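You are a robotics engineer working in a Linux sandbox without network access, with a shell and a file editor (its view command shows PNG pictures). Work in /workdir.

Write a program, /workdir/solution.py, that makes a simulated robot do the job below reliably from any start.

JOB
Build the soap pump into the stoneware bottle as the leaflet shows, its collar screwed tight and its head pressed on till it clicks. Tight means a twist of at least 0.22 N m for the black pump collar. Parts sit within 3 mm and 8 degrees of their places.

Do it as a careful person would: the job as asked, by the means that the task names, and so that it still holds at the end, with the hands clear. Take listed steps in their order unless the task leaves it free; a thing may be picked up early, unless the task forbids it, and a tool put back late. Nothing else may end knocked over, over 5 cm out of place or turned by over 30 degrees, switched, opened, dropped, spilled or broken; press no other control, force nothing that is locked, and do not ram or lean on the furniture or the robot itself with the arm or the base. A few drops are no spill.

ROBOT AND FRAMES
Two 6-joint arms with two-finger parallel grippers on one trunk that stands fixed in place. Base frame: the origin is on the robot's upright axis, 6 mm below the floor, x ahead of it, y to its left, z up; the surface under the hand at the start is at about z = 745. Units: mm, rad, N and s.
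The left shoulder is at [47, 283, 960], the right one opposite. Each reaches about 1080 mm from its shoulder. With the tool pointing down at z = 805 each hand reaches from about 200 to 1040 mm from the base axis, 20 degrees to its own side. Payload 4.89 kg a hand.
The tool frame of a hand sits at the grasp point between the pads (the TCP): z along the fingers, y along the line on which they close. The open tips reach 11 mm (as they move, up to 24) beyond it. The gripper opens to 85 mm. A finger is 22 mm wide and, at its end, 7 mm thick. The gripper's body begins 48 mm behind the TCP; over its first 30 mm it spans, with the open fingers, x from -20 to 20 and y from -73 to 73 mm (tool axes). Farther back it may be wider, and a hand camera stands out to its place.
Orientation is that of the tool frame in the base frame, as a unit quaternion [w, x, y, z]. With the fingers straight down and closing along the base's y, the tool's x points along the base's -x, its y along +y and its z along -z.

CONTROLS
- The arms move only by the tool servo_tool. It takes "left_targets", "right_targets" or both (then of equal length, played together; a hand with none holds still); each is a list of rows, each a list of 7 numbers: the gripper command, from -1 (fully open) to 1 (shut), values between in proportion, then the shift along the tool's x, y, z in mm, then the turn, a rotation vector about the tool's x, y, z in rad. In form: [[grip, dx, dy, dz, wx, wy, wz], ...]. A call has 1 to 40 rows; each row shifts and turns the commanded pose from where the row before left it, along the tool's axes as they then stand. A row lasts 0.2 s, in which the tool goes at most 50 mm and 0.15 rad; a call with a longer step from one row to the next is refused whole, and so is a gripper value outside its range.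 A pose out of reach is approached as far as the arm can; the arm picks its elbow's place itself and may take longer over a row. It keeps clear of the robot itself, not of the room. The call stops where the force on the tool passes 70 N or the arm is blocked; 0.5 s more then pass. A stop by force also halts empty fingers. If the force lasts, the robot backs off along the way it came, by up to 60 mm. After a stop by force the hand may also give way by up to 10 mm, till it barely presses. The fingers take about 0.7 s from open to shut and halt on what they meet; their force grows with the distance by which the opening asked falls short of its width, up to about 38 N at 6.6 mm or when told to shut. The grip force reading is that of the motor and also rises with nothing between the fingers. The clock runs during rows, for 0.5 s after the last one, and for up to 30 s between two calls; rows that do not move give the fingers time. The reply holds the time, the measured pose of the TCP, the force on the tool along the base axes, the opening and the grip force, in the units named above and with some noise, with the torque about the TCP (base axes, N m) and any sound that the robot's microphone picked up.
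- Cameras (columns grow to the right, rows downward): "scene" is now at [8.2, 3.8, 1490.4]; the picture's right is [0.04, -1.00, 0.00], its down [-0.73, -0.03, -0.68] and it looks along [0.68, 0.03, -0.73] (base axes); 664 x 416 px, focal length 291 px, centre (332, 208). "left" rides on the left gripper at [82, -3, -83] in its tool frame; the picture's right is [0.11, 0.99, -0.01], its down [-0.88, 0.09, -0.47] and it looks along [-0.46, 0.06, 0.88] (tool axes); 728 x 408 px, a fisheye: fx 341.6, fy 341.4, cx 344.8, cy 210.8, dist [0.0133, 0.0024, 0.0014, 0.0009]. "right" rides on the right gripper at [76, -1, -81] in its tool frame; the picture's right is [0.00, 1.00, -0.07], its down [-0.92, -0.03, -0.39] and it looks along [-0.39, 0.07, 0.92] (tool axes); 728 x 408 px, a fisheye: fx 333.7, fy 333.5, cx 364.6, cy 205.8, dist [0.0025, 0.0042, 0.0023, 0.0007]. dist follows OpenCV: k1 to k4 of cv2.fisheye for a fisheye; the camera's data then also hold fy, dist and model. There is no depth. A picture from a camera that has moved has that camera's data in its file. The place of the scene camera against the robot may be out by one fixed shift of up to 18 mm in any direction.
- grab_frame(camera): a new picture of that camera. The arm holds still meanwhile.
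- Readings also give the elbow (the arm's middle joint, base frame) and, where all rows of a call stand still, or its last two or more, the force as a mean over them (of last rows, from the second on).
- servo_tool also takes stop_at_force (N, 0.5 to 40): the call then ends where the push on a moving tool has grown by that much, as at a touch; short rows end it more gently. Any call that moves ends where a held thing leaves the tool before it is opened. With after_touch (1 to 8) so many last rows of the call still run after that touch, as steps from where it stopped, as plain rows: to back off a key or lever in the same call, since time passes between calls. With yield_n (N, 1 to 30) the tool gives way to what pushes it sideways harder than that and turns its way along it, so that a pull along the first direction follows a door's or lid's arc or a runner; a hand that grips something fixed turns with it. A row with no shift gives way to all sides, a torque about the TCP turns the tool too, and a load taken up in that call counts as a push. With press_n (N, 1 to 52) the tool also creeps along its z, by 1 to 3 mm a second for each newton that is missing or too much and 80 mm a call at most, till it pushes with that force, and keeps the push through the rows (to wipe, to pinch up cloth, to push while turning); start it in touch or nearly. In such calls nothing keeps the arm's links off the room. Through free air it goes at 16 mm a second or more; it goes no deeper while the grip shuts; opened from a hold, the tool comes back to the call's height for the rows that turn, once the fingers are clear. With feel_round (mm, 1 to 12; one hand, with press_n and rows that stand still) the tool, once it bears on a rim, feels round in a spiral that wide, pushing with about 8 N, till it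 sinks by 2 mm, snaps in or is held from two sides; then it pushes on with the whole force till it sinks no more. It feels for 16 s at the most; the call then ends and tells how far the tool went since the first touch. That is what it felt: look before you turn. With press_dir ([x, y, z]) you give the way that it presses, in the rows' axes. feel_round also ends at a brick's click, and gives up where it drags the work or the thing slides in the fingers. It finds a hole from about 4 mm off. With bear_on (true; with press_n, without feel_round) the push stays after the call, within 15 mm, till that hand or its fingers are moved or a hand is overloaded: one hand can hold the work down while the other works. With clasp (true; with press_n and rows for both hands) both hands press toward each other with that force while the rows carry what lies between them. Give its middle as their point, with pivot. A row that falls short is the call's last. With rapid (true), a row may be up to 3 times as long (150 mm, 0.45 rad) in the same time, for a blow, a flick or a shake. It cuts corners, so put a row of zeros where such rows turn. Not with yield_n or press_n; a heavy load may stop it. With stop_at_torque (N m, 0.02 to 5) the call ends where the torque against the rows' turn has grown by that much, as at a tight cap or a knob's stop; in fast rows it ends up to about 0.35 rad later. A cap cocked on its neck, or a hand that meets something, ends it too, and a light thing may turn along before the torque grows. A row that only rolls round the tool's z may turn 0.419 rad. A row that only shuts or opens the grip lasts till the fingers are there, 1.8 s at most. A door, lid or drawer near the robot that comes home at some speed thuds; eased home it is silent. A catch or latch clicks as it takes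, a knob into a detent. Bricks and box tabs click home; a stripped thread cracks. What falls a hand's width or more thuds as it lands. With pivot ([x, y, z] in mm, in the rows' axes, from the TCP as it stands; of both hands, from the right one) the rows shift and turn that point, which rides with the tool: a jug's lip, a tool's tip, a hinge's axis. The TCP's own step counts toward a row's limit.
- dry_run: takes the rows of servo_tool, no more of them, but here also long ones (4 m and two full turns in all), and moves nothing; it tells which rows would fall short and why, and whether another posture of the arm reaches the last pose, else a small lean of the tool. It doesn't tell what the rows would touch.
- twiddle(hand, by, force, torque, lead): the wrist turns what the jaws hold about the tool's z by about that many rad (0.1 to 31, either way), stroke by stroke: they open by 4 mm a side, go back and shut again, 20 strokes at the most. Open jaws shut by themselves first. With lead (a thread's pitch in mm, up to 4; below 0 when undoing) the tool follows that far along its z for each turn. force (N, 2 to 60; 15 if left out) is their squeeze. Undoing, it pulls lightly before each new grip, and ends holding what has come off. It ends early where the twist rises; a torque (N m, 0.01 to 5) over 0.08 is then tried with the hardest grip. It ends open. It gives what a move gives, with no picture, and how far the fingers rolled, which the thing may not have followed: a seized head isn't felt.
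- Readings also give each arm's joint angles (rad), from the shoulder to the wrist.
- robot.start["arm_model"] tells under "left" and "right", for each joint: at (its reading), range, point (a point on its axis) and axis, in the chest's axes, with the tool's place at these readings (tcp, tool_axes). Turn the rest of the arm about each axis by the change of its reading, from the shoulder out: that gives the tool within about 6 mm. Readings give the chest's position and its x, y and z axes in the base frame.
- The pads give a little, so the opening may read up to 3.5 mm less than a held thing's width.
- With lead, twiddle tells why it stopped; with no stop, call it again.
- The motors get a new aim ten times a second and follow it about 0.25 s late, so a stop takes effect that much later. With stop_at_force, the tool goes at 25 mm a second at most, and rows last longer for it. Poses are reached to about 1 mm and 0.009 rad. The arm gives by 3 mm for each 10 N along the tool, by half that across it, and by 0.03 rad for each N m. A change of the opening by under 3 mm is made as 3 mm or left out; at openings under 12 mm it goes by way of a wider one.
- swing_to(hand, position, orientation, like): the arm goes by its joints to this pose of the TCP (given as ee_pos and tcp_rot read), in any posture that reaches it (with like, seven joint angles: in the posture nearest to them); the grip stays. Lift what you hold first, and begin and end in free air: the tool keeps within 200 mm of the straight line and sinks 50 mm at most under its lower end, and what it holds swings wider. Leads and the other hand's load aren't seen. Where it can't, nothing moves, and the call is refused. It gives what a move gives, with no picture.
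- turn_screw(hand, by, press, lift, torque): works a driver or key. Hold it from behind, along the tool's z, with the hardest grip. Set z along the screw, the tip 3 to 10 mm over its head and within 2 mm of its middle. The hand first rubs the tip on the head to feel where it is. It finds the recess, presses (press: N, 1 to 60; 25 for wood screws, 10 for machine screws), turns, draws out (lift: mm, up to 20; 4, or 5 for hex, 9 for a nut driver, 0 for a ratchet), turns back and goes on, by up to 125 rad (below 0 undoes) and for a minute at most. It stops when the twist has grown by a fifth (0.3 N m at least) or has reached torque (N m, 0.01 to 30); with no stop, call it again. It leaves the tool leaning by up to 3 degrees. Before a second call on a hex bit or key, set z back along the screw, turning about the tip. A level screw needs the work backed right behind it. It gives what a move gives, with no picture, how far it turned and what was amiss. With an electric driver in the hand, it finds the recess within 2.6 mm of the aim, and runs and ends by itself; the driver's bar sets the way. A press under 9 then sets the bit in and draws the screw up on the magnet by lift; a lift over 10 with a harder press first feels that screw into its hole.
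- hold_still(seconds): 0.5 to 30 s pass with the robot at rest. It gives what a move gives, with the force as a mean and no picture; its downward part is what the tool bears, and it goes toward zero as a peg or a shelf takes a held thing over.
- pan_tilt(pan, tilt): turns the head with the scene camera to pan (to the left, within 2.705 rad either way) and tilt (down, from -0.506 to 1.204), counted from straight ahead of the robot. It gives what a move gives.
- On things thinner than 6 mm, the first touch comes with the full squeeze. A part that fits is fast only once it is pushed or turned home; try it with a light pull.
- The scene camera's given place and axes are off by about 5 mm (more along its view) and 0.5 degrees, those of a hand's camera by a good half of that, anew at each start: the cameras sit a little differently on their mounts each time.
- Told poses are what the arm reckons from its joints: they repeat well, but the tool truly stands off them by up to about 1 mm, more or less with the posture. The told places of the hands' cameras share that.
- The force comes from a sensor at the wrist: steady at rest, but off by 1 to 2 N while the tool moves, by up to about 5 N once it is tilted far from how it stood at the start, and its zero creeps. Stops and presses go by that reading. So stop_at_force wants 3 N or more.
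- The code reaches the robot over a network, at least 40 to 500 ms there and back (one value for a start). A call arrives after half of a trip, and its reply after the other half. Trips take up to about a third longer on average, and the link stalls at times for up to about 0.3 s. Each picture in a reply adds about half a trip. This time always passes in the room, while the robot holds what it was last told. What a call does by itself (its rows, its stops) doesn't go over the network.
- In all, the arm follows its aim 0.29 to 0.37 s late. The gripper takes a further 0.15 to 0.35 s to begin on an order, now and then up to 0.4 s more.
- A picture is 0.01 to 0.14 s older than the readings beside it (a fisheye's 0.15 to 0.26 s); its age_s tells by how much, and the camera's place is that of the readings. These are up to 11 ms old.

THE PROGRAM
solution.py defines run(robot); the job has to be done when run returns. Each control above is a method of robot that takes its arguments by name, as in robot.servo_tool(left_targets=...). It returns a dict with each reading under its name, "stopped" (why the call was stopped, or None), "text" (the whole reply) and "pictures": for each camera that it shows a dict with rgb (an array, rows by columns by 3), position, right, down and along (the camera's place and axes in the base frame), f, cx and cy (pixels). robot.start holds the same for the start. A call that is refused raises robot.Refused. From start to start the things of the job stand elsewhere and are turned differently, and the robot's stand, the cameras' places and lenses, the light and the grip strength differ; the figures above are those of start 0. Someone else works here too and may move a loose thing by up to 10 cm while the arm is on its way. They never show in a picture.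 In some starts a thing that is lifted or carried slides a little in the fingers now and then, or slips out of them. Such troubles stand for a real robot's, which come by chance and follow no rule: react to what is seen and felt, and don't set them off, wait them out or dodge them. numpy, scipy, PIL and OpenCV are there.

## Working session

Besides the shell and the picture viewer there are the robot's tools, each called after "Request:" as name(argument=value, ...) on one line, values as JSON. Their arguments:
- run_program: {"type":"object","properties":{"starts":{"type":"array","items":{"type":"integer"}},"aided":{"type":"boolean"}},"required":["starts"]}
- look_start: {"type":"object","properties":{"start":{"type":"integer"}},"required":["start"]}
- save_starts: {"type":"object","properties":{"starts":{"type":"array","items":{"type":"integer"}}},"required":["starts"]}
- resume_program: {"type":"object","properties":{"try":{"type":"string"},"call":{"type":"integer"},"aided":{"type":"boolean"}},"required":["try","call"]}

Start 0 reads:
t: 0.0
left_ee_pos: [504.5, 244.3, 1125.6]
left_tcp_rot: [0.0, 0.0, 1.0, 0.0]
left_ft_force: [-0.1, 0.1, 0.0]
left_wrist_torque: [-0.02, -0.01, 0.0]
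left_width: 85.1
left_finger_force: 0.1
left_joint angles: [0.093, -0.079, 0.0, 1.689, 1.613, 1.571, 0.093]
left_elbow: [26.0, 416.1, 1383.9]
right_ee_pos: [533.3, -171.2, 1152.2]
right_tcp_rot: [-0.001, 0.0, 1.0, 0.001]
right_ft_force: [-0.2, -0.1, 0.0]
right_wrist_torque: [0.02, -0.03, 0.0]
right_width: 85.1
right_finger_force: 0.0
right_joint angles: [0.23, 0.061, 0.0, 1.484, 1.543, 1.569, 0.229]
right_elbow: [84.0, -406.9, 1383.9]
chest position: [0.0, 0.1, 959.9]
chest axes: [[1.0, -0.0001, 0.0], [0.0001, 1.0, 0.0], [0.0, 0.0, 1.0]]
head pan, tilt: [0.04, 0.822]
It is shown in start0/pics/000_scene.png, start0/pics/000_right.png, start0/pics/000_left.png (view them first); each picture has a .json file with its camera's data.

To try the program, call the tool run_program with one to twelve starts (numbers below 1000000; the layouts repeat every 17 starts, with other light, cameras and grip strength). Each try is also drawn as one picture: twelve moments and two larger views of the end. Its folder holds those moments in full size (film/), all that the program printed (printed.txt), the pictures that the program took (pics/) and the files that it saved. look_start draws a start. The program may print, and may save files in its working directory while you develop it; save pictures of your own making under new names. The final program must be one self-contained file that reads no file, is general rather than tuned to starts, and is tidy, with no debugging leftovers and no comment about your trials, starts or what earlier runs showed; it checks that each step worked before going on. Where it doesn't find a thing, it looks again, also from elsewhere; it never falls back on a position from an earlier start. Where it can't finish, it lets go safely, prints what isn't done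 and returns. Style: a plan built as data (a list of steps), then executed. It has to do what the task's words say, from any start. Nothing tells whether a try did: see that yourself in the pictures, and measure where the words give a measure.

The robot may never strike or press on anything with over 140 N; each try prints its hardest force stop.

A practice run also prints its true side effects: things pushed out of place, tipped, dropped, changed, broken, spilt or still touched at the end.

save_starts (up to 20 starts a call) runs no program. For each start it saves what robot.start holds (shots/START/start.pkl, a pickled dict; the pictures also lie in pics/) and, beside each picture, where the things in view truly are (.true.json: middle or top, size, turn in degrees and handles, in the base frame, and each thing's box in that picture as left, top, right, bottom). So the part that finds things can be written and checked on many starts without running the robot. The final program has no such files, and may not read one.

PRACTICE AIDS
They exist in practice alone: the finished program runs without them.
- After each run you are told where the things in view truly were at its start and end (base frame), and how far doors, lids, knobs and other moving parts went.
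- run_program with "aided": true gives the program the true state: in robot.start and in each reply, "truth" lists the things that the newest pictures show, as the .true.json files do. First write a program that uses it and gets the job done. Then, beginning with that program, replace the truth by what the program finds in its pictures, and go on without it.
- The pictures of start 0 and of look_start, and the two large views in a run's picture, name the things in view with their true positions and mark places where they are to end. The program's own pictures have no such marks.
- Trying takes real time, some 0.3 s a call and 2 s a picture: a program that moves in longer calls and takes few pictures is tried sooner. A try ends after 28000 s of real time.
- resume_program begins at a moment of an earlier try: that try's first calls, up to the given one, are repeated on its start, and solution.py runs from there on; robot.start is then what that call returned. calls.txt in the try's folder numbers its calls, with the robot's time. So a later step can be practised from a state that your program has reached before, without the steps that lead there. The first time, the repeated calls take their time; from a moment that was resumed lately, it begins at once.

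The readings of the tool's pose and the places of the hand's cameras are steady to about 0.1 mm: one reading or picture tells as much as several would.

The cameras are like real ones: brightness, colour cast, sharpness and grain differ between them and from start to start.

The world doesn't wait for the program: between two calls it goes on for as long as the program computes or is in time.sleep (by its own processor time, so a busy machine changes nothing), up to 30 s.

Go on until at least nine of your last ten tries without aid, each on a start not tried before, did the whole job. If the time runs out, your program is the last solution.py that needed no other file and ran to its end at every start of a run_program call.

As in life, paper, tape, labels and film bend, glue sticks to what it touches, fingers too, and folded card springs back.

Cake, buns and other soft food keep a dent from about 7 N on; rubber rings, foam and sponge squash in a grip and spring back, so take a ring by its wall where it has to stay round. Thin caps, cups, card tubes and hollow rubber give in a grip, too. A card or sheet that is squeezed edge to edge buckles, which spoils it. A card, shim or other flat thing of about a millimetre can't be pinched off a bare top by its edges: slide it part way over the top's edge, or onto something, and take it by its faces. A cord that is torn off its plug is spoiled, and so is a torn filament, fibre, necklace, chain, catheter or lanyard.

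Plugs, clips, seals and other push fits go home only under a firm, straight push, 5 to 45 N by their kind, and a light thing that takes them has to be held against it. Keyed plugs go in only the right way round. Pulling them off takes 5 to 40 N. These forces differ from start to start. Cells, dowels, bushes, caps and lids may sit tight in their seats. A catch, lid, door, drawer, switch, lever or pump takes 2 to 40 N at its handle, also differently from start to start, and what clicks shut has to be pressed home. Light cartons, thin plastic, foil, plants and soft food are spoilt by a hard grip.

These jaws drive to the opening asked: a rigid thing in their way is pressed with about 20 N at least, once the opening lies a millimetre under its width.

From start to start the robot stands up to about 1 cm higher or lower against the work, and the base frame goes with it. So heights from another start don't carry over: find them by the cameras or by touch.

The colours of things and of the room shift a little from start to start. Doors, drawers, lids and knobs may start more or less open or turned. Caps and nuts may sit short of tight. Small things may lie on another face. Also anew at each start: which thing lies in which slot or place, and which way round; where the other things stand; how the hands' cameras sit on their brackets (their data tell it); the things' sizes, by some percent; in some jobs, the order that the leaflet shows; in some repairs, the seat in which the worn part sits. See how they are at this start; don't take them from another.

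```bash
cd /workdir && ls -laR . | head -50 && cat start0/pics/*.json && nproc && python3 -c "import cv2, numpy, scipy; print(cv2.__version__, numpy.__version__, scipy.__version__)"
```

```text
.:
total 16
drwxr-xr-x  4 agent agent 4096 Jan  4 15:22 .
drwxr-xr-x 22 root  root  4096 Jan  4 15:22 ..
drwxr-xr-x  2 agent agent 4096 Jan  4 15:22 pics
drwxr-xr-x  3 agent agent 4096 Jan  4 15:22 start0

./pics:
total 8
drwxr-xr-x 2 agent agent 4096 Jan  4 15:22 .
drwxr-xr-x 4 agent agent 4096 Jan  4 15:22 ..

./start0:
total 12
drwxr-xr-x 3 agent agent 4096 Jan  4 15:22 .
drwxr-xr-x 4 agent agent 4096 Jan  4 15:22 ..
drwxr-xr-x 2 agent agent 4096 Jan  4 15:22 pics

./start0/pics:
total 1192
drwxr-xr-x 2 agent agent   4096 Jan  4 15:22 .
drwxr-xr-x 3 agent agent   4096 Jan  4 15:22 ..
-rw-r--r-- 1 agent agent    271 Jan  1  1970 000_left.json
-rw-r--r-- 1 agent agent 427448 Jan  1  1970 000_left.png
-rw-r--r-- 1 agent agent    272 Jan  1  1970 000_right.json
-rw-r--r-- 1 agent agent 383929 Jan  1  1970 000_right.png
-rw-r--r-- 1 agent agent    191 Jan  1  1970 000_scene.json
-rw-r--r-- 1 agent agent 383630 Jan  1  1970 000_scene.png
{"position": [422.0, 241.9, 1209.6], "right": [-0.1114, 0.9937, 0.0106], "down": [0.8784, 0.0935, 0.4687], "along": [0.4648, 0.0615, -0.8833], "f": 341.6, "cx": 344.8, "cy": 210.8, "fy": 341.4, "dist": [0.0133, 0.0024, 0.0014, 0.0009], "model": "fisheye", "age_s": 0.247}{"position": [457.5, -173.0, 1233.1], "right": [0.0006, 0.9973, 0.0731], "down": [0.9199, -0.0292, 0.3911], "along": [0.3921, 0.0671, -0.9175], "f": 333.7, "cx": 364.6, "cy": 205.8, "fy": 333.5, "dist": [0.0025, 0.0042, 0.0023, 0.0007], "model": "fisheye", "age_s": 0.177}{"position": [8.2, 3.8, 1490.4], "right": [0.0407, -0.9992, 0.0], "down": [-0.7314, -0.0298, -0.6813], "along": [0.6807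, 0.0277, -0.732], "f": 290.8, "cx": 332.0, "cy": 208.0, "age_s": 0.024}2
4.12.0 2.3.5 1.16.1
```

View /workdir/start0/pics/000_scene.png

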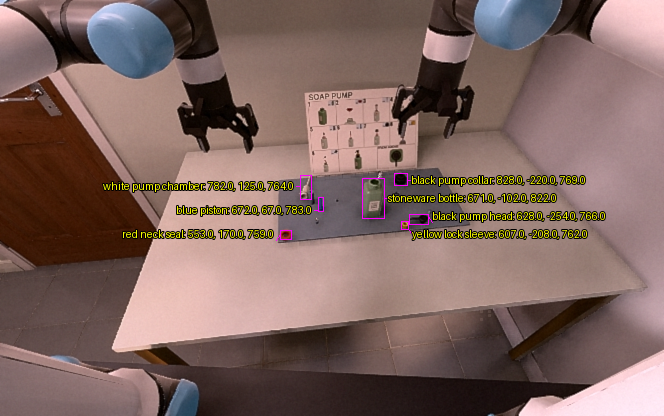

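View /workdir/start0/pics/000_right.png

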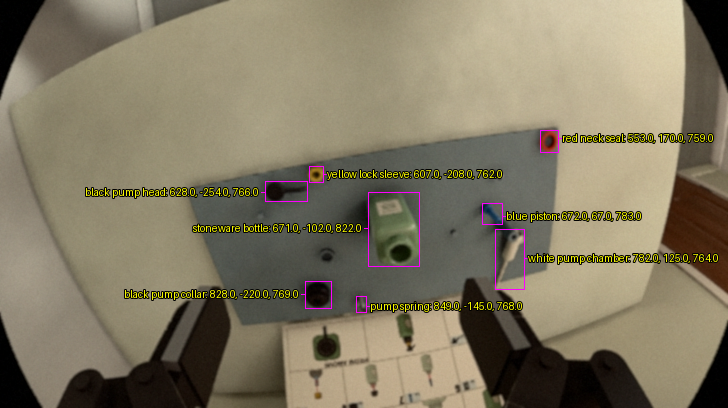

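View /workdir/start0/pics/000_left.png

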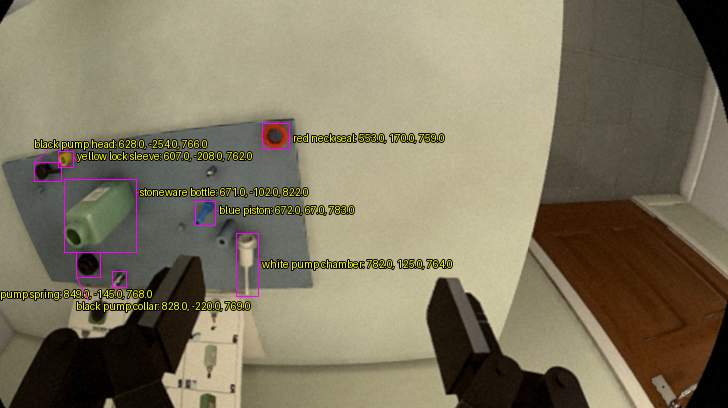

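Request:
save_starts(starts=[0,1,2,3,4,5,6,7,8,9,10,11,12,13,14,15,16])

```text
shots/0: start.pkl, pics/000_scene.true.json, pics/000_right.true.json, pics/000_left.true.json
shots/1: start.pkl, pics/000_scene.true.json, pics/000_right.true.json, pics/000_left.true.json
shots/2: start.pkl, pics/000_scene.true.json, pics/000_right.true.json, pics/000_left.true.json
shots/3: start.pkl, pics/000_scene.true.json, pics/000_right.true.json, pics/000_left.true.json
shots/4: start.pkl, pics/000_scene.true.json, pics/000_right.true.json, pics/000_left.true.json
shots/5: start.pkl, pics/000_scene.true.json, pics/000_right.true.json, pics/000_left.true.json
shots/6: start.pkl, pics/000_scene.true.json, pics/000_right.true.json, pics/000_left.true.json
shots/7: start.pkl, pics/000_scene.true.json, pics/000_right.true.json, pics/000_left.true.json
shots/8: start.pkl, pics/000_scene.true.json, pics/000_right.true.json, pics/000_left.true.json
shots/9: start.pkl, pics/000_scene.true.json, pics/000_right.true.json, pics/000_left.true.json
shots/10: start.pkl, pics/000_scene.true.json, pics/000_right.true.json, pics/000_left.true.json
shots/11: start.pkl, pics/000_scene.true.json, pics/000_right.true.json, pics/000_left.true.json
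shots/12: start.pkl, pics/000_scene.true.json, pics/000_right.true.json, pics/000_left.true.json
shots/13: start.pkl, pics/000_scene.true.json, pics/000_right.true.json, pics/000_left.true.json
shots/14: start.pkl, pics/000_scene.true.json, pics/000_right.true.json, pics/000_left.true.json
shots/15: start.pkl, pics/000_scene.true.json, pics/000_right.true.json, pics/000_left.true.json
shots/16: start.pkl, pics/000_scene.true.json, pics/000_right.true.json, pics/000_left.true.json
```

```bash
cd /workdir && ls shots/0 shots/0/pics && cat shots/0/pics/000_right.true.json && echo && python3 -c "
import pickle
d=pickle.load(open('shots/0/start.pkl','rb'))
for k,v in d.items():
    if k!='pictures': print(k, v)
for k,v in d['pictures'].items():
    print(k, {a:(b if a!='rgb' else b.shape) for a,b in v.items()})
"
```

```text
shots/0:
pics
start.pkl

shots/0/pics:
000_left.json
000_left.png
000_left.true.json
000_right.json
000_right.png
000_right.true.json
000_scene.json
000_scene.png
000_scene.true.json
{"time_s": 0.0, "things": [{"name": "red neck seal", "centre": [553.0, 170.0, 759.0], "size": [35.0, 35.0, 10.0], "yaw": 127.0, "tilt": 0, "foot_top_z": [754.0, 764.0], "box": [540, 130, 558, 152]}, {"name": "white pump chamber", "centre": [782.0, 125.0, 764.0], "size": [33.0, 33.0, 132.0], "yaw": -93.0, "tilt": 83, "foot_top_z": [737.0, 791.0], "box": [495, 229, 524, 289]}, {"name": "pump spring", "centre": [849.0, -145.0, 768.0], "size": [16.0, 16.0, 27.0], "yaw": 160.0, "tilt": 0, "foot_top_z": [754.0, 782.0], "box": [356, 296, 366, 312]}, {"name": "blue piston", "centre": [672.0, 67.0, 783.0], "size": [17.0, 17.0, 57.0], "yaw": 55.0, "tilt": 0, "foot_top_z": [754.0, 811.0], "box": [482, 203, 502, 224]}, {"name": "yellow lock sleeve", "centre": [607.0, -208.0, 762.0], "size":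 [21.0, 21.0, 16.0], "yaw": -158.0, "tilt": 0, "foot_top_z": [754.0, 770.0], "box": [309, 166, 323, 182]}, {"name": "black pump collar", "centre": [828.0, -220.0, 769.0], "size": [44.0, 44.0, 29.0], "yaw": -176.0, "tilt": 0, "foot_top_z": [754.0, 784.0], "box": [305, 281, 331, 308]}, {"name": "black pump head", "centre": [628.0, -254.0, 766.0], "size": [29.0, 63.0, 23.0], "yaw": -178.0, "tilt": 0, "foot_top_z": [754.0, 777.0], "box": [265, 181, 307, 201]}, {"name": "stoneware bottle", "centre": [671.0, -102.0, 822.0], "size": [57.0, 57.0, 135.0], "yaw": -81.0, "tilt": 0, "foot_top_z": [754.0, 890.0], "box": [368, 192, 419, 266]}]}
stopped None
text t: 0.0
left_ee_pos: [504.5, 244.3, 1125.6]
left_tcp_rot: [0.0, 0.0, 1.0, 0.0]
left_ft_force: [-0.1, 0.1, 0.0]
left_wrist_torque: [-0.02, -0.01, 0.0]
left_width: 85.1
left_finger_force: 0.1
left_joint angles: [0.093, -0.079, 0.0, 1.689, 1.613, 1.571, 0.093]
left_elbow: [26.0, 416.1, 1383.9]
right_ee_pos: [533.3, -171.2, 1152.2]
right_tcp_rot: [-0.001, 0.0, 1.0, 0.001]
right_ft_force: [-0.2, -0.1, 0.0]
right_wrist_torque: [0.02, -0.03, 0.0]
right_width: 85.1
right_finger_force: 0.0
right_joint angles: [0.23, 0.061, 0.0, 1.484, 1.543, 1.569, 0.229]
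right_elbow: [84.0, -406.9, 1383.9]
chest position: [0.0, 0.1, 959.9]
chest axes: [[1.0, -0.0001, 0.0], [0.0001, 1.0, 0.0], [0.0, 0.0, 1.0]]
head pan, tilt: [0.04, 0.822]
t 0.0
left_ee_pos [504.5, 244.3, 1125.6]
left_tcp_rot [0.0, 0.0, 1.0, 0.0]
left_ft_force [-0.1, 0.1, 0.0]
left_wrist_torque [-0.02, -0.01, 0.0]
left_width 85.1
left_finger_force 0.1
left_joint angles [0.093, -0.079, 0.0, 1.689, 1.613, 1.571, 0.093]
left_elbow [26.0, 416.1, 1383.9]
right_ee_pos [533.3, -171.2, 1152.2]
right_tcp_rot [-0.001, 0.0, 1.0, 0.001]
right_ft_force [-0.2, -0.1, 0.0]
right_wrist_torque [0.02, -0.03, 0.0]
right_width 85.1
right_finger_force 0.0
right_joint angles [0.23, 0.061, 0.0, 1.484, 1.543, 1.569, 0.229]
right_elbow [84.0, -406.9, 1383.9]
chest position [0.0, 0.1, 959.9]
chest axes [[1.0, -0.0001, 0.0], [0.0001, 1.0, 0.0], [0.0, 0.0, 1.0]]
head pan, tilt [0.04, 0.822]
arm_model {'left': {'at': [0.09198, -0.07819, 0.00017, 1.68983, 1.61216, 1.57045, 0.0925], 'range': [[-2.96706, 2.96706], [-1.65806, 1.95477], [0.0, 0.0], [0.03491, 2.86234], [-1.15192, 4.76475], [-2.96706, 2.96706], [-3.05433, 3.05433]], 'point': [[60.0, 420.0, 0.0], [47.3, 282.6, 0.0], [47.3, 282.6, 0.0], [26.3, 416.1, 423.7], [416.3, 380.1, 407.7], [404.7, 253.6, 407.7], [504.3, 244.4, 307.7]], 'axis': [[0.0, 0.0, -1.0], [0.0919, 0.9958, 0.0], [0.0, 0.0, 0.0], [0.0919, 0.9958, 0.0], [-0.0919, -0.9958, 0.0], [0.9958, -0.0919, 0.0004], [-0.0004, 0.0005, 1.0]], 'slides': [False, False, False, False, False, False, False], 'tcp': [504.3, 244.3, 165.7], 'tool_axes': [[-1.0, -0.0005, -0.0004], [-0.0005, 1.0, -0.0005], [0.0004, -0.0005, -1.0]]}, 'right': {'at': [0.23003, 0.06091, 0.0, 1.48336, 1.54339, 1.56905, 0.22934], 'range': [[-2.96706, 2.96706], [-1.65806, 1.95477], [0.0, 0.0], [0.03491, 2.86234], [-1.15192, 4.76475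], [-2.96706, 2.96706], [-3.05433, 3.05433]], 'point': [[60.0, -420.0, 0.0], [28.5, -285.6, 0.0], [28.5, -285.6, 0.0], [83.6, -407.3, 424.2], [465.2, -317.9, 434.6], [436.2, -194.3, 434.6], [533.4, -171.3, 334.5]], 'axis': [[0.0, 0.0, 1.0], [-0.228, 0.9737, 0.0], [0.0, 0.0, 0.0], [-0.228, 0.9737, 0.0], [0.228, -0.9737, 0.0], [-0.9737, -0.228, 0.001], [-0.0013, 0.0015, -1.0]], 'slides': [False, False, False, False, False, False, False], 'tcp': [533.2, -171.1, 192.4], 'tool_axes': [[-1.0, -0.0006, 0.0013], [-0.0006, 1.0, 0.0015], [-0.0013, 0.0015, -1.0]]}}
scene {'position': array([   8.2,    3.8, 1490.4]), 'right': array([ 0.0407, -0.9992,  0.    ]), 'down': array([-0.7314, -0.0298, -0.6813]), 'along': array([ 0.6807,  0.0277, -0.732 ]), 'f': 290.8, 'cx': 332.0, 'cy': 208.0, 'age_s': 0.024, 'rgb': (416, 664, 3)}
right {'position': array([ 457.5, -173. , 1233.1]), 'right': array([6.000e-04, 9.973e-01, 7.310e-02]), 'down': array([ 0.9199, -0.0292,  0.3911]), 'along': array([ 0.3921,  0.0671, -0.9175]), 'f': 333.7, 'cx': 364.6, 'cy': 205.8, 'fy': 333.5, 'dist': array([0.0025, 0.0042, 0.0023, 0.0007]), 'model': 'fisheye', 'age_s': 0.177, 'rgb': (408, 728, 3)}
left {'position': array([ 422. ,  241.9, 1209.6]), 'right': array([-0.1114,  0.9937,  0.0106]), 'down': array([0.8784, 0.0935, 0.4687]), 'along': array([ 0.4648,  0.0615, -0.8833]), 'f': 341.6, 'cx': 344.8, 'cy': 210.8, 'fy': 341.4, 'dist': array([0.0133, 0.0024, 0.0014, 0.0009]), 'model': 'fisheye', 'age_s': 0.247, 'rgb': (408, 728, 3)}
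```

```bash
cd /workdir && python3 -c "
import json,glob
for s in range(17):
    T={}
    for c in ['scene','left','right']:
        d=json.load(open(f'shots/{s}/pics/000_{c}.true.json'))
        it = d if isinstance(d,list) else d.get('things',d)
        for t in it:
            T[t['name']]=t
    print(s)
    for n in sorted(T):
        print('   ',{k:v for k,v in T[n].items() if k!='box'})
"; pip list 2>/dev/null
```

```text
0
    {'name': 'black pump collar', 'centre': [828.0, -220.0, 769.0], 'size': [44.0, 44.0, 29.0], 'yaw': -176.0, 'tilt': 0, 'foot_top_z': [754.0, 784.0]}
    {'name': 'black pump head', 'centre': [628.0, -254.0, 766.0], 'size': [29.0, 63.0, 23.0], 'yaw': -178.0, 'tilt': 0, 'foot_top_z': [754.0, 777.0]}
    {'name': 'blue piston', 'centre': [672.0, 67.0, 783.0], 'size': [17.0, 17.0, 57.0], 'yaw': 55.0, 'tilt': 0, 'foot_top_z': [754.0, 811.0]}
    {'name': 'pump spring', 'centre': [849.0, -145.0, 768.0], 'size': [16.0, 16.0, 27.0], 'yaw': 160.0, 'tilt': 0, 'foot_top_z': [754.0, 782.0]}
    {'name': 'red neck seal', 'centre': [553.0, 170.0, 759.0], 'size': [35.0, 35.0, 10.0], 'yaw': 127.0, 'tilt': 0, 'foot_top_z': [754.0, 764.0]}
    {'name': 'stoneware bottle', 'centre': [671.0, -102.0, 822.0], 'size': [57.0, 57.0, 135.0], 'yaw': -81.0, 'tilt': 0, 'foot_top_z': [754.0, 890.0]}
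    {'name': 'white pump chamber', 'centre': [782.0, 125.0, 764.0], 'size': [33.0, 33.0, 132.0], 'yaw': -93.0, 'tilt': 83, 'foot_top_z': [737.0, 791.0]}
    {'name': 'yellow lock sleeve', 'centre': [607.0, -208.0, 762.0], 'size': [21.0, 21.0, 16.0], 'yaw': -158.0, 'tilt': 0, 'foot_top_z': [754.0, 770.0]}
1
    {'name': 'black pump collar', 'centre': [740.0, -25.0, 756.0], 'size': [43.0, 43.0, 29.0], 'yaw': -93.0, 'tilt': 0, 'foot_top_z': [742.0, 771.0]}
    {'name': 'black pump head', 'centre': [557.0, -159.0, 753.0], 'size': [29.0, 61.0, 22.0], 'yaw': -26.0, 'tilt': 0, 'foot_top_z': [742.0, 765.0]}
    {'name': 'blue piston', 'centre': [683.0, 29.0, 770.0], 'size': [16.0, 16.0, 55.0], 'yaw': -47.0, 'tilt': 0, 'foot_top_z': [742.0, 797.0]}
    {'name': 'pump parts board', 'centre': [630.0, 101.0, 764.0], 'size': [609.0, 285.0, 62.0], 'yaw': -88.0, 'tilt': 0, 'foot_top_z': [734.0, 795.0]}
    {'name': 'pump spring', 'centre': [672.0, -7.0, 755.0], 'size': [16.0, 15.0, 27.0], 'yaw': 104.0, 'tilt': 0, 'foot_top_z': [742.0, 769.0]}
    {'name': 'red neck seal', 'centre': [489.0, 158.0, 747.0], 'size': [34.0, 34.0, 10.0], 'yaw': -124.0, 'tilt': 0, 'foot_top_z': [742.0, 752.0]}
    {'name': 'steel valve ball', 'centre': [542.0, 278.0, 759.0], 'size': [10.0, 10.0, 10.0], 'yaw': -88.0, 'tilt': 0, 'foot_top_z': [754.0, 765.0]}
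    {'name': 'stoneware bottle', 'centre': [578.0, 99.0, 808.0], 'size': [55.0, 55.0, 131.0], 'yaw': -88.0, 'tilt': 0, 'foot_top_z': [742.0, 873.0]}
    {'name': 'white pump chamber', 'centre': [686.0, 215.0, 752.0], 'size': [32.0, 32.0, 128.0], 'yaw': 22.0, 'tilt': 83, 'foot_top_z': [729.0, 775.0]}
    {'name': 'yellow lock sleeve', 'centre': [486.0, -92.0, 745.0], 'size': [20.0, 20.0, 15.0], 'yaw': 13.0, 'tilt': 32, 'foot_top_z': [733.0, 758.0]}
2
    {'name': 'black pump collar', 'centre': [661.0, -308.0, 772.0], 'size': [45.0, 45.0, 30.0], 'yaw': 144.0, 'tilt': 0, 'foot_top_z': [757.0, 787.0]}
    {'name': 'black pump head', 'centre': [568.0, -263.0, 769.0], 'size': [30.0, 63.0, 23.0], 'yaw': 55.0, 'tilt': 0, 'foot_top_z': [757.0, 780.0]}
    {'name': 'blue piston', 'centre': [740.0, 75.0, 786.0], 'size': [17.0, 17.0, 57.0], 'yaw': -146.0, 'tilt': 0, 'foot_top_z': [757.0, 814.0]}
    {'name': 'pump parts board', 'centre': [730.0, -78.0, 780.0], 'size': [633.0, 297.0, 64.0], 'yaw': -102.0, 'tilt': 0, 'foot_top_z': [748.0, 812.0]}
    {'name': 'pump spring', 'centre': [798.0, -101.0, 771.0], 'size': [16.0, 16.0, 28.0], 'yaw': 88.0, 'tilt': 0, 'foot_top_z': [757.0, 785.0]}
    {'name': 'red neck seal', 'centre': [459.0, -195.0, 753.0], 'size': [36.0, 36.0, 10.0], 'yaw': -60.0, 'tilt': 0, 'foot_top_z': [748.0, 758.0]}
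    {'name': 'stoneware bottle', 'centre': [677.0, -66.0, 825.0], 'size': [57.0, 57.0, 137.0], 'yaw': -102.0, 'tilt': 0, 'foot_top_z': [757.0, 893.0]}
    {'name': 'white pump chamber', 'centre': [759.0, -136.0, 767.0], 'size': [34.0, 34.0, 134.0], 'yaw': 11.0, 'tilt': 84, 'foot_top_z': [743.0, 792.0]}
    {'name': 'yellow lock sleeve', 'centre': [539.0, -173.0, 756.0], 'size': [21.0, 21.0, 16.0], 'yaw': 6.0, 'tilt': 0, 'foot_top_z': [748.0, 764.0]}
3
    {'name': 'black pump collar', 'centre': [908.0, -213.0, 765.0], 'size': [44.0, 44.0, 29.0], 'yaw': -89.0, 'tilt': 0, 'foot_top_z': [751.0, 780.0]}
    {'name': 'black pump head', 'centre': [786.0, -251.0, 762.0], 'size': [29.0, 62.0, 23.0], 'yaw': -13.0, 'tilt': 0, 'foot_top_z': [751.0, 774.0]}
    {'name': 'blue piston', 'centre': [916.0, -135.0, 779.0], 'size': [17.0, 17.0, 57.0], 'yaw': -63.0, 'tilt': 0, 'foot_top_z': [751.0, 807.0]}
    {'name': 'pump spring', 'centre': [976.0, -128.0, 764.0], 'size': [16.0, 16.0, 27.0], 'yaw': 101.0, 'tilt': 0, 'foot_top_z': [751.0, 778.0]}
    {'name': 'red neck seal', 'centre': [716.0, -147.0, 752.0], 'size': [35.0, 35.0, 10.0], 'yaw': -16.0, 'tilt': 30, 'foot_top_z': [737.0, 767.0]}
    {'name': 'white pump chamber', 'centre': [957.0, 218.0, 761.0], 'size': [33.0, 33.0, 132.0], 'yaw': 5.0, 'tilt': 84, 'foot_top_z': [737.0, 785.0]}
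    {'name': 'yellow lock sleeve', 'centre': [692.0, 20.0, 750.0], 'size': [20.0, 20.0, 16.0], 'yaw': 5.0, 'tilt': 0, 'foot_top_z': [742.0, 758.0]}
4
    {'name': 'black pump collar', 'centre': [753.0, 46.0, 772.0], 'size': [43.0, 43.0, 28.0], 'yaw': 112.0, 'tilt': 0, 'foot_top_z': [758.0, 787.0]}
    {'name': 'black pump head', 'centre': [521.0, -174.0, 769.0], 'size': [28.0, 61.0, 22.0], 'yaw': -154.0, 'tilt': 0, 'foot_top_z': [758.0, 781.0]}
    {'name': 'blue piston', 'centre': [593.0, 81.0, 786.0], 'size': [16.0, 16.0, 55.0], 'yaw': -63.0, 'tilt': 0, 'foot_top_z': [758.0, 813.0]}
    {'name': 'pump leaflet', 'centre': [891.0, 53.0, 882.0], 'size': [420.0, 193.0, 265.0], 'yaw': -85.0, 'tilt': 0, 'foot_top_z': [750.0, 1015.0]}
    {'name': 'pump parts board', 'centre': [630.0, 27.0, 781.0], 'size': [607.0, 285.0, 62.0], 'yaw': -87.0, 'tilt': 0, 'foot_top_z': [750.0, 811.0]}
    {'name': 'pump spring', 'centre': [704.0, -47.0, 772.0], 'size': [16.0, 15.0, 27.0], 'yaw': -153.0, 'tilt': 0, 'foot_top_z': [758.0, 785.0]}
    {'name': 'red neck seal', 'centre': [453.0, 28.0, 754.0], 'size': [34.0, 34.0, 9.0], 'yaw': -150.0, 'tilt': 0, 'foot_top_z': [750.0, 759.0]}
    {'name': 'steel valve ball', 'centre': [539.0, 203.0, 775.0], 'size': [10.0, 10.0, 10.0], 'yaw': -87.0, 'tilt': 0, 'foot_top_z': [770.0, 781.0]}
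    {'name': 'stoneware bottle', 'centre': [578.0, 24.0, 824.0], 'size': [55.0, 55.0, 131.0], 'yaw': -87.0, 'tilt': 0, 'foot_top_z': [758.0, 889.0]}
    {'name': 'white pump chamber', 'centre': [653.0, 10.0, 768.0], 'size': [32.0, 32.0, 128.0], 'yaw': 131.0, 'tilt': 83, 'foot_top_z': [745.0, 791.0]}
    {'name': 'yellow lock sleeve', 'centre': [499.0, 195.0, 766.0], 'size': [20.0, 20.0, 15.0], 'yaw': 148.0, 'tilt': 0, 'foot_top_z': [758.0, 773.0]}
5
    {'name': 'black pump collar', 'centre': [806.0, -159.0, 769.0], 'size': [44.0, 44.0, 29.0], 'yaw': 84.0, 'tilt': 0, 'foot_top_z': [755.0, 784.0]}
    {'name': 'black pump head', 'centre': [532.0, -297.0, 766.0], 'size': [29.0, 62.0, 23.0], 'yaw': -174.0, 'tilt': 0, 'foot_top_z': [755.0, 778.0]}
    {'name': 'blue piston', 'centre': [747.0, 139.0, 783.0], 'size': [17.0, 17.0, 56.0], 'yaw': 43.0, 'tilt': 0, 'foot_top_z': [755.0, 811.0]}
    {'name': 'pump parts board', 'centre': [695.0, -84.0, 778.0], 'size': [623.0, 292.0, 63.0], 'yaw': -98.0, 'tilt': 0, 'foot_top_z': [746.0, 809.0]}
    {'name': 'pump spring', 'centre': [650.0, -202.0, 768.0], 'size': [16.0, 16.0, 27.0], 'yaw': -143.0, 'tilt': 0, 'foot_top_z': [755.0, 782.0]}
    {'name': 'red neck seal', 'centre': [572.0, -138.0, 760.0], 'size': [35.0, 35.0, 10.0], 'yaw': -76.0, 'tilt': 0, 'foot_top_z': [755.0, 764.0]}
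    {'name': 'steel valve ball', 'centre': [638.0, 110.0, 772.0], 'size': [11.0, 11.0, 11.0], 'yaw': -98.0, 'tilt': 0, 'foot_top_z': [767.0, 778.0]}
    {'name': 'stoneware bottle', 'centre': [642.0, -77.0, 822.0], 'size': [56.0, 56.0, 134.0], 'yaw': -98.0, 'tilt': 0, 'foot_top_z': [755.0, 889.0]}
    {'name': 'white pump chamber', 'centre': [821.0, 79.0, 764.0], 'size': [33.0, 33.0, 131.0], 'yaw': -64.0, 'tilt': 83, 'foot_top_z': [737.0, 791.0]}
    {'name': 'yellow lock sleeve', 'centre': [505.0, -161.0, 754.0], 'size': [20.0, 20.0, 16.0], 'yaw': 74.0, 'tilt': 0, 'foot_top_z': [746.0, 761.0]}
6
    {'name': 'black pump collar', 'centre': [689.0, -174.0, 765.0], 'size': [45.0, 45.0, 30.0], 'yaw': 152.0, 'tilt': 0, 'foot_top_z': [750.0, 780.0]}
    {'name': 'black pump head', 'centre': [359.0, -140.0, 753.0], 'size': [30.0, 64.0, 24.0], 'yaw': 51.0, 'tilt': 0, 'foot_top_z': [741.0, 765.0]}
    {'name': 'blue piston', 'centre': [698.0, 157.0, 779.0], 'size': [17.0, 17.0, 58.0], 'yaw': 130.0, 'tilt': 0, 'foot_top_z': [750.0, 808.0]}
    {'name': 'pump leaflet', 'centre': [886.0, 11.0, 874.0], 'size': [420.0, 193.0, 265.0], 'yaw': -88.0, 'tilt': 0, 'foot_top_z': [741.0, 1006.0]}
    {'name': 'pump parts board', 'centre': [620.0, 18.0, 773.0], 'size': [640.0, 300.0, 65.0], 'yaw': -88.0, 'tilt': 0, 'foot_top_z': [741.0, 806.0]}
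    {'name': 'pump spring', 'centre': [597.0, -152.0, 764.0], 'size': [17.0, 16.0, 28.0], 'yaw': -163.0, 'tilt': 0, 'foot_top_z': [750.0, 778.0]}
    {'name': 'red neck seal', 'centre': [505.0, 26.0, 755.0], 'size': [36.0, 36.0, 10.0], 'yaw': 117.0, 'tilt': 0, 'foot_top_z': [750.0, 760.0]}
    {'name': 'steel valve ball', 'centre': [527.0, 204.0, 768.0], 'size': [11.0, 11.0, 11.0], 'yaw': -88.0, 'tilt': 0, 'foot_top_z': [763.0, 774.0]}
    {'name': 'stoneware bottle', 'centre': [565.0, 16.0, 819.0], 'size': [58.0, 58.0, 138.0], 'yaw': -88.0, 'tilt': 0, 'foot_top_z': [750.0, 888.0]}
    {'name': 'white pump chamber', 'centre': [644.0, -2.0, 760.0], 'size': [34.0, 34.0, 135.0], 'yaw': -48.0, 'tilt': 83, 'foot_top_z': [736.0, 785.0]}
    {'name': 'yellow lock sleeve', 'centre': [441.0, -106.0, 749.0], 'size': [21.0, 21.0, 16.0], 'yaw': 114.0, 'tilt': 0, 'foot_top_z': [741.0, 757.0]}
7
    {'name': 'black pump collar', 'centre': [864.0, -219.0, 756.0], 'size': [43.0, 43.0, 29.0], 'yaw': -85.0, 'tilt': 0, 'foot_top_z': [742.0, 770.0]}
    {'name': 'black pump head', 'centre': [665.0, -189.0, 753.0], 'size': [29.0, 61.0, 22.0], 'yaw': -158.0, 'tilt': 0, 'foot_top_z': [742.0, 764.0]}
    {'name': 'blue piston', 'centre': [826.0, 126.0, 769.0], 'size': [16.0, 16.0, 55.0], 'yaw': 41.0, 'tilt': 0, 'foot_top_z': [742.0, 797.0]}
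    {'name': 'pump spring', 'centre': [775.0, 61.0, 755.0], 'size': [16.0, 15.0, 27.0], 'yaw': 156.0, 'tilt': 0, 'foot_top_z': [742.0, 768.0]}
    {'name': 'red neck seal', 'centre': [806.0, 236.0, 747.0], 'size': [34.0, 34.0, 10.0], 'yaw': -11.0, 'tilt': 0, 'foot_top_z': [742.0, 751.0]}
    {'name': 'stoneware bottle', 'centre': [766.0, -50.0, 807.0], 'size': [55.0, 55.0, 131.0], 'yaw': -103.0, 'tilt': 0, 'foot_top_z': [742.0, 873.0]}
    {'name': 'white pump chamber', 'centre': [935.0, 10.0, 752.0], 'size': [32.0, 32.0, 128.0], 'yaw': -22.0, 'tilt': 84, 'foot_top_z': [726.0, 778.0]}
    {'name': 'yellow lock sleeve', 'centre': [670.0, -325.0, 749.0], 'size': [20.0, 20.0, 15.0], 'yaw': 129.0, 'tilt': 0, 'foot_top_z': [742.0, 757.0]}
8
    {'name': 'black pump collar', 'centre': [838.0, -51.0, 765.0], 'size': [43.0, 43.0, 29.0], 'yaw': -71.0, 'tilt': 0, 'foot_top_z': [751.0, 780.0]}
    {'name': 'black pump head', 'centre': [643.0, -272.0, 762.0], 'size': [29.0, 62.0, 23.0], 'yaw': -138.0, 'tilt': 0, 'foot_top_z': [751.0, 773.0]}
    {'name': 'blue piston', 'centre': [813.0, -131.0, 779.0], 'size': [16.0, 16.0, 56.0], 'yaw': -30.0, 'tilt': 0, 'foot_top_z': [751.0, 807.0]}
    {'name': 'pump spring', 'centre': [769.0, -179.0, 764.0], 'size': [16.0, 16.0, 27.0], 'yaw': 88.0, 'tilt': 0, 'foot_top_z': [751.0, 778.0]}
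    {'name': 'red neck seal', 'centre': [716.0, -4.0, 756.0], 'size': [35.0, 35.0, 10.0], 'yaw': -47.0, 'tilt': 0, 'foot_top_z': [751.0, 760.0]}
    {'name': 'stoneware bottle', 'centre': [759.0, -85.0, 817.0], 'size': [56.0, 56.0, 133.0], 'yaw': -104.0, 'tilt': 0, 'foot_top_z': [751.0, 884.0]}
    {'name': 'white pump chamber', 'centre': [914.0, 36.0, 761.0], 'size': [33.0, 33.0, 130.0], 'yaw': 14.0, 'tilt': 83, 'foot_top_z': [737.0, 785.0]}
    {'name': 'yellow lock sleeve', 'centre': [680.0, -144.0, 758.0], 'size': [20.0, 20.0, 15.0], 'yaw': -92.0, 'tilt': 0, 'foot_top_z': [751.0, 766.0]}
9
    {'name': 'black pump collar', 'centre': [798.0, 15.0, 758.0], 'size': [43.0, 43.0, 28.0], 'yaw': 122.0, 'tilt': 0, 'foot_top_z': [744.0, 772.0]}
    {'name': 'black pump head', 'centre': [673.0, -37.0, 755.0], 'size': [28.0, 60.0, 22.0], 'yaw': -55.0, 'tilt': 0, 'foot_top_z': [744.0, 766.0]}
    {'name': 'blue piston', 'centre': [875.0, -111.0, 771.0], 'size': [16.0, 16.0, 55.0], 'yaw': -165.0, 'tilt': 0, 'foot_top_z': [744.0, 799.0]}
    {'name': 'pump spring', 'centre': [822.0, 159.0, 757.0], 'size': [16.0, 15.0, 27.0], 'yaw': -99.0, 'tilt': 0, 'foot_top_z': [744.0, 770.0]}
    {'name': 'red neck seal', 'centre': [602.0, 226.0, 748.0], 'size': [34.0, 34.0, 9.0], 'yaw': -108.0, 'tilt': 0, 'foot_top_z': [744.0, 753.0]}
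    {'name': 'steel valve ball', 'centre': [640.0, 206.0, 761.0], 'size': [10.0, 10.0, 10.0], 'yaw': -77.0, 'tilt': 0, 'foot_top_z': [756.0, 766.0]}
    {'name': 'stoneware bottle', 'centre': [709.0, 37.0, 809.0], 'size': [55.0, 55.0, 131.0], 'yaw': -77.0, 'tilt': 0, 'foot_top_z': [744.0, 874.0]}
    {'name': 'white pump chamber', 'centre': [802.0, 233.0, 753.0], 'size': [32.0, 32.0, 128.0], 'yaw': -90.0, 'tilt': 84, 'foot_top_z': [728.0, 779.0]}
    {'name': 'yellow lock sleeve', 'centre': [592.0, -99.0, 743.0], 'size': [20.0, 20.0, 15.0], 'yaw': -66.0, 'tilt': 0, 'foot_top_z': [735.0, 750.0]}
10
    {'name': 'black pump collar', 'centre': [846.0, -144.0, 765.0], 'size': [43.0, 43.0, 29.0], 'yaw': 50.0, 'tilt': 0, 'foot_top_z': [750.0, 779.0]}
    {'name': 'black pump head', 'centre': [696.0, 33.0, 762.0], 'size': [29.0, 61.0, 23.0], 'yaw': -62.0, 'tilt': 0, 'foot_top_z': [750.0, 773.0]}
    {'name': 'blue piston', 'centre': [842.0, 192.0, 778.0], 'size': [16.0, 16.0, 56.0], 'yaw': -113.0, 'tilt': 0, 'foot_top_z': [750.0, 806.0]}
    {'name': 'red neck seal', 'centre': [589.0, 88.0, 746.0], 'size': [35.0, 35.0, 10.0], 'yaw': -71.0, 'tilt': 0, 'foot_top_z': [742.0, 751.0]}
    {'name': 'white pump chamber', 'centre': [778.0, 151.0, 760.0], 'size': [33.0, 33.0, 130.0], 'yaw': 6.0, 'tilt': 84, 'foot_top_z': [737.0, 784.0]}
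    {'name': 'yellow lock sleeve', 'centre': [748.0, -169.0, 758.0], 'size': [20.0, 20.0, 15.0], 'yaw': 40.0, 'tilt': 0, 'foot_top_z': [750.0, 766.0]}
11
    {'name': 'black pump collar', 'centre': [817.0, 59.0, 769.0], 'size': [42.0, 42.0, 28.0], 'yaw': -103.0, 'tilt': 0, 'foot_top_z': [755.0, 783.0]}
    {'name': 'black pump head', 'centre': [546.0, -172.0, 758.0], 'size': [28.0, 60.0, 22.0], 'yaw': 53.0, 'tilt': 0, 'foot_top_z': [747.0, 769.0]}
    {'name': 'blue piston', 'centre': [800.0, -186.0, 782.0], 'size': [16.0, 16.0, 54.0], 'yaw': 68.0, 'tilt': 0, 'foot_top_z': [755.0, 810.0]}
    {'name': 'pump parts board', 'centre': [726.0, -23.0, 777.0], 'size': [601.0, 282.0, 61.0], 'yaw': -100.0, 'tilt': 0, 'foot_top_z': [747.0, 808.0]}
    {'name': 'pump spring', 'centre': [773.0, -68.0, 768.0], 'size': [16.0, 15.0, 26.0], 'yaw': -72.0, 'tilt': 0, 'foot_top_z': [755.0, 782.0]}
    {'name': 'red neck seal', 'centre': [635.0, 43.0, 760.0], 'size': [34.0, 34.0, 9.0], 'yaw': -85.0, 'tilt': 0, 'foot_top_z': [755.0, 765.0]}
    {'name': 'stoneware bottle', 'centre': [675.0, -14.0, 820.0], 'size': [54.0, 54.0, 130.0], 'yaw': -100.0, 'tilt': 0, 'foot_top_z': [755.0, 885.0]}
    {'name': 'white pump chamber', 'centre': [739.0, -43.0, 765.0], 'size': [32.0, 32.0, 127.0], 'yaw': 167.0, 'tilt': 83, 'foot_top_z': [742.0, 788.0]}
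    {'name': 'yellow lock sleeve', 'centre': [554.0, -85.0, 754.0], 'size': [20.0, 20.0, 15.0], 'yaw': -30.0, 'tilt': 0, 'foot_top_z': [747.0, 762.0]}
12
    {'name': 'black pump collar', 'centre': [895.0, -80.0, 765.0], 'size': [45.0, 45.0, 30.0], 'yaw': 165.0, 'tilt': 0, 'foot_top_z': [750.0, 780.0]}
    {'name': 'black pump head', 'centre': [669.0, -39.0, 761.0], 'size': [30.0, 63.0, 23.0], 'yaw': -101.0, 'tilt': 0, 'foot_top_z': [750.0, 773.0]}
    {'name': 'blue piston', 'centre': [922.0, -139.0, 779.0], 'size': [17.0, 17.0, 58.0], 'yaw': 82.0, 'tilt': 0, 'foot_top_z': [750.0, 807.0]}
    {'name': 'pump spring', 'centre': [744.0, 131.0, 764.0], 'size': [16.0, 16.0, 28.0], 'yaw': -25.0, 'tilt': 0, 'foot_top_z': [750.0, 778.0]}
    {'name': 'red neck seal', 'centre': [585.0, -180.0, 746.0], 'size': [36.0, 36.0, 10.0], 'yaw': 48.0, 'tilt': 0, 'foot_top_z': [741.0, 751.0]}
    {'name': 'steel valve ball', 'centre': [672.0, 183.0, 768.0], 'size': [11.0, 11.0, 11.0], 'yaw': -76.0, 'tilt': 0, 'foot_top_z': [762.0, 773.0]}
    {'name': 'stoneware bottle', 'centre': [747.0, 7.0, 818.0], 'size': [58.0, 58.0, 137.0], 'yaw': -76.0, 'tilt': 0, 'foot_top_z': [750.0, 887.0]}
    {'name': 'white pump chamber', 'centre': [852.0, 81.0, 760.0], 'size': [34.0, 34.0, 134.0], 'yaw': 19.0, 'tilt': 83, 'foot_top_z': [736.0, 785.0]}
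    {'name': 'yellow lock sleeve', 'centre': [787.0, -284.0, 758.0], 'size': [21.0, 21.0, 16.0], 'yaw': -66.0, 'tilt': 0, 'foot_top_z': [750.0, 766.0]}
13
    {'name': 'black pump collar', 'centre': [806.0, -133.0, 765.0], 'size': [42.0, 42.0, 28.0], 'yaw': 30.0, 'tilt': 0, 'foot_top_z': [751.0, 779.0]}
    {'name': 'black pump head', 'centre': [621.0, -302.0, 762.0], 'size': [28.0, 60.0, 22.0], 'yaw': -15.0, 'tilt': 0, 'foot_top_z': [751.0, 773.0]}
    {'name': 'blue piston', 'centre': [741.0, 53.0, 778.0], 'size': [16.0, 16.0, 54.0], 'yaw': 42.0, 'tilt': 0, 'foot_top_z': [751.0, 805.0]}
    {'name': 'pump parts board', 'centre': [712.0, -122.0, 773.0], 'size': [597.0, 280.0, 61.0], 'yaw': -85.0, 'tilt': 0, 'foot_top_z': [742.0, 803.0]}
    {'name': 'pump spring', 'centre': [740.0, -275.0, 764.0], 'size': [15.0, 15.0, 26.0], 'yaw': -39.0, 'tilt': 0, 'foot_top_z': [751.0, 777.0]}
    {'name': 'red neck seal', 'centre': [537.0, 135.0, 748.0], 'size': [34.0, 34.0, 9.0], 'yaw': -80.0, 'tilt': 4, 'foot_top_z': [742.0, 754.0]}
    {'name': 'steel valve ball', 'centre': [619.0, 48.0, 768.0], 'size': [10.0, 10.0, 10.0], 'yaw': -85.0, 'tilt': 0, 'foot_top_z': [762.0, 773.0]}
    {'name': 'stoneware bottle', 'centre': [661.0, -126.0, 815.0], 'size': [54.0, 54.0, 129.0], 'yaw': -85.0, 'tilt': 0, 'foot_top_z': [751.0, 879.0]}
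    {'name': 'white pump chamber', 'centre': [754.0, -193.0, 760.0], 'size': [32.0, 32.0, 126.0], 'yaw': -159.0, 'tilt': 84, 'foot_top_z': [737.0, 783.0]}
    {'name': 'yellow lock sleeve', 'centre': [557.0, -152.0, 750.0], 'size': [20.0, 20.0, 15.0], 'yaw': -86.0, 'tilt': 0, 'foot_top_z': [742.0, 757.0]}
14
    {'name': 'black pump collar', 'centre': [722.0, 55.0, 764.0], 'size': [42.0, 42.0, 28.0], 'yaw': 110.0, 'tilt': 0, 'foot_top_z': [750.0, 778.0]}
    {'name': 'black pump head', 'centre': [547.0, -311.0, 761.0], 'size': [28.0, 60.0, 22.0], 'yaw': -27.0, 'tilt': 0, 'foot_top_z': [750.0, 772.0]}
    {'name': 'blue piston', 'centre': [704.0, -154.0, 777.0], 'size': [16.0, 16.0, 55.0], 'yaw': -40.0, 'tilt': 0, 'foot_top_z': [750.0, 805.0]}
    {'name': 'pump leaflet', 'centre': [909.0, -131.0, 874.0], 'size': [420.0, 193.0, 265.0], 'yaw': -92.0, 'tilt': 0, 'foot_top_z': [741.0, 1007.0]}
    {'name': 'pump parts board', 'centre': [652.0, -48.0, 772.0], 'size': [604.0, 283.0, 61.0], 'yaw': -92.0, 'tilt': 0, 'foot_top_z': [741.0, 803.0]}
    {'name': 'pump spring', 'centre': [729.0, -238.0, 763.0], 'size': [16.0, 15.0, 26.0], 'yaw': 149.0, 'tilt': 0, 'foot_top_z': [750.0, 776.0]}
    {'name': 'red neck seal', 'centre': [575.0, 14.0, 755.0], 'size': [34.0, 34.0, 9.0], 'yaw': -149.0, 'tilt': 0, 'foot_top_z': [750.0, 759.0]}
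    {'name': 'steel valve ball', 'centre': [578.0, 134.0, 767.0], 'size': [10.0, 10.0, 10.0], 'yaw': -92.0, 'tilt': 0, 'foot_top_z': [762.0, 772.0]}
    {'name': 'stoneware bottle', 'centre': [600.0, -47.0, 815.0], 'size': [55.0, 55.0, 130.0], 'yaw': -92.0, 'tilt': 0, 'foot_top_z': [750.0, 880.0]}
    {'name': 'white pump chamber', 'centre': [676.0, 98.0, 760.0], 'size': [32.0, 32.0, 127.0], 'yaw': -82.0, 'tilt': 84, 'foot_top_z': [737.0, 783.0]}
    {'name': 'yellow lock sleeve', 'centre': [493.0, -68.0, 749.0], 'size': [20.0, 20.0, 15.0], 'yaw': 133.0, 'tilt': 0, 'foot_top_z': [741.0, 757.0]}
15
    {'name': 'black pump collar', 'centre': [914.0, -189.0, 765.0], 'size': [44.0, 44.0, 30.0], 'yaw': -76.0, 'tilt': 0, 'foot_top_z': [751.0, 780.0]}
    {'name': 'black pump head', 'centre': [668.0, -20.0, 753.0], 'size': [30.0, 63.0, 23.0], 'yaw': 167.0, 'tilt': 0, 'foot_top_z': [742.0, 765.0]}
    {'name': 'blue piston', 'centre': [849.0, 3.0, 779.0], 'size': [17.0, 17.0, 57.0], 'yaw': -84.0, 'tilt': 0, 'foot_top_z': [751.0, 808.0]}
    {'name': 'pump parts board', 'centre': [837.0, 0.0, 774.0], 'size': [630.0, 295.0, 64.0], 'yaw': -80.0, 'tilt': 0, 'foot_top_z': [742.0, 806.0]}
    {'name': 'pump spring', 'centre': [782.0, 122.0, 764.0], 'size': [16.0, 16.0, 28.0], 'yaw': 44.0, 'tilt': 0, 'foot_top_z': [751.0, 778.0]}
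    {'name': 'red neck seal', 'centre': [706.0, 56.0, 756.0], 'size': [35.0, 35.0, 10.0], 'yaw': -57.0, 'tilt': 0, 'foot_top_z': [751.0, 760.0]}
    {'name': 'steel valve ball', 'centre': [723.0, 170.0, 769.0], 'size': [11.0, 11.0, 11.0], 'yaw': -80.0, 'tilt': 0, 'foot_top_z': [763.0, 774.0]}
    {'name': 'stoneware bottle', 'centre': [784.0, -9.0, 819.0], 'size': [57.0, 57.0, 136.0], 'yaw': -80.0, 'tilt': 0, 'foot_top_z': [751.0, 886.0]}
    {'name': 'white pump chamber', 'centre': [786.0, 166.0, 761.0], 'size': [33.0, 33.0, 133.0], 'yaw': 76.0, 'tilt': 83, 'foot_top_z': [737.0, 785.0]}
    {'name': 'yellow lock sleeve', 'centre': [779.0, -264.0, 759.0], 'size': [21.0, 21.0, 16.0], 'yaw': 20.0, 'tilt': 0, 'foot_top_z': [751.0, 766.0]}
16
    {'name': 'black pump collar', 'centre': [775.0, -167.0, 768.0], 'size': [43.0, 43.0, 28.0], 'yaw': 165.0, 'tilt': 0, 'foot_top_z': [753.0, 782.0]}
    {'name': 'black pump head', 'centre': [748.0, -243.0, 765.0], 'size': [28.0, 61.0, 22.0], 'yaw': -110.0, 'tilt': 0, 'foot_top_z': [753.0, 776.0]}
    {'name': 'blue piston', 'centre': [820.0, -67.0, 781.0], 'size': [16.0, 16.0, 55.0], 'yaw': -33.0, 'tilt': 0, 'foot_top_z': [753.0, 808.0]}
    {'name': 'pump spring', 'centre': [925.0, 152.0, 767.0], 'size': [16.0, 15.0, 27.0], 'yaw': -3.0, 'tilt': 0, 'foot_top_z': [753.0, 780.0]}
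    {'name': 'red neck seal', 'centre': [700.0, -94.0, 758.0], 'size': [34.0, 34.0, 9.0], 'yaw': -120.0, 'tilt': 0, 'foot_top_z': [753.0, 763.0]}
    {'name': 'stoneware bottle', 'centre': [787.0, -25.0, 819.0], 'size': [55.0, 55.0, 131.0], 'yaw': -95.0, 'tilt': 0, 'foot_top_z': [753.0, 884.0]}
    {'name': 'white pump chamber', 'centre': [900.0, -14.0, 763.0], 'size': [32.0, 32.0, 128.0], 'yaw': 78.0, 'tilt': 83, 'foot_top_z': [740.0, 787.0]}
    {'name': 'yellow lock sleeve', 'centre': [583.0, -173.0, 752.0], 'size': [20.0, 20.0, 15.0], 'yaw': 33.0, 'tilt': 0, 'foot_top_z': [745.0, 760.0]}
```

```bash
cd /workdir && mkdir -p dev && python3 -c "
import cv2, numpy as np
for k,ss in enumerate([range(0,6),range(6,12),range(12,17)]):
    ims=[cv2.resize(cv2.imread(f'shots/{s}/pics/000_scene.png')[40:300,170:500],None,fx=2,fy=2,interpolation=cv2.INTER_CUBIC) for s in ss]
    while len(ims)<6: ims.append(ims[0]*0)
    cv2.imwrite(f'dev/sc{k}.png',np.vstack([np.hstack(ims[:3]),np.hstack(ims[3:])]))
"; python3 -m pip list 2>/dev/null; python3 --version; free -g; which gcc g++
```

```text
Python 3.13.15
               total        used        free      shared  buff/cache   available
Mem:               3           0           3           0           0           3
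Swap:              0           0           0which: no gcc in (/usr/local/sbin:/usr/local/bin:/usr/sbin:/usr/bin:/sbin:/bin)
which: no g++ in (/usr/local/sbin:/usr/local/bin:/usr/sbin:/usr/bin:/sbin:/bin)
```

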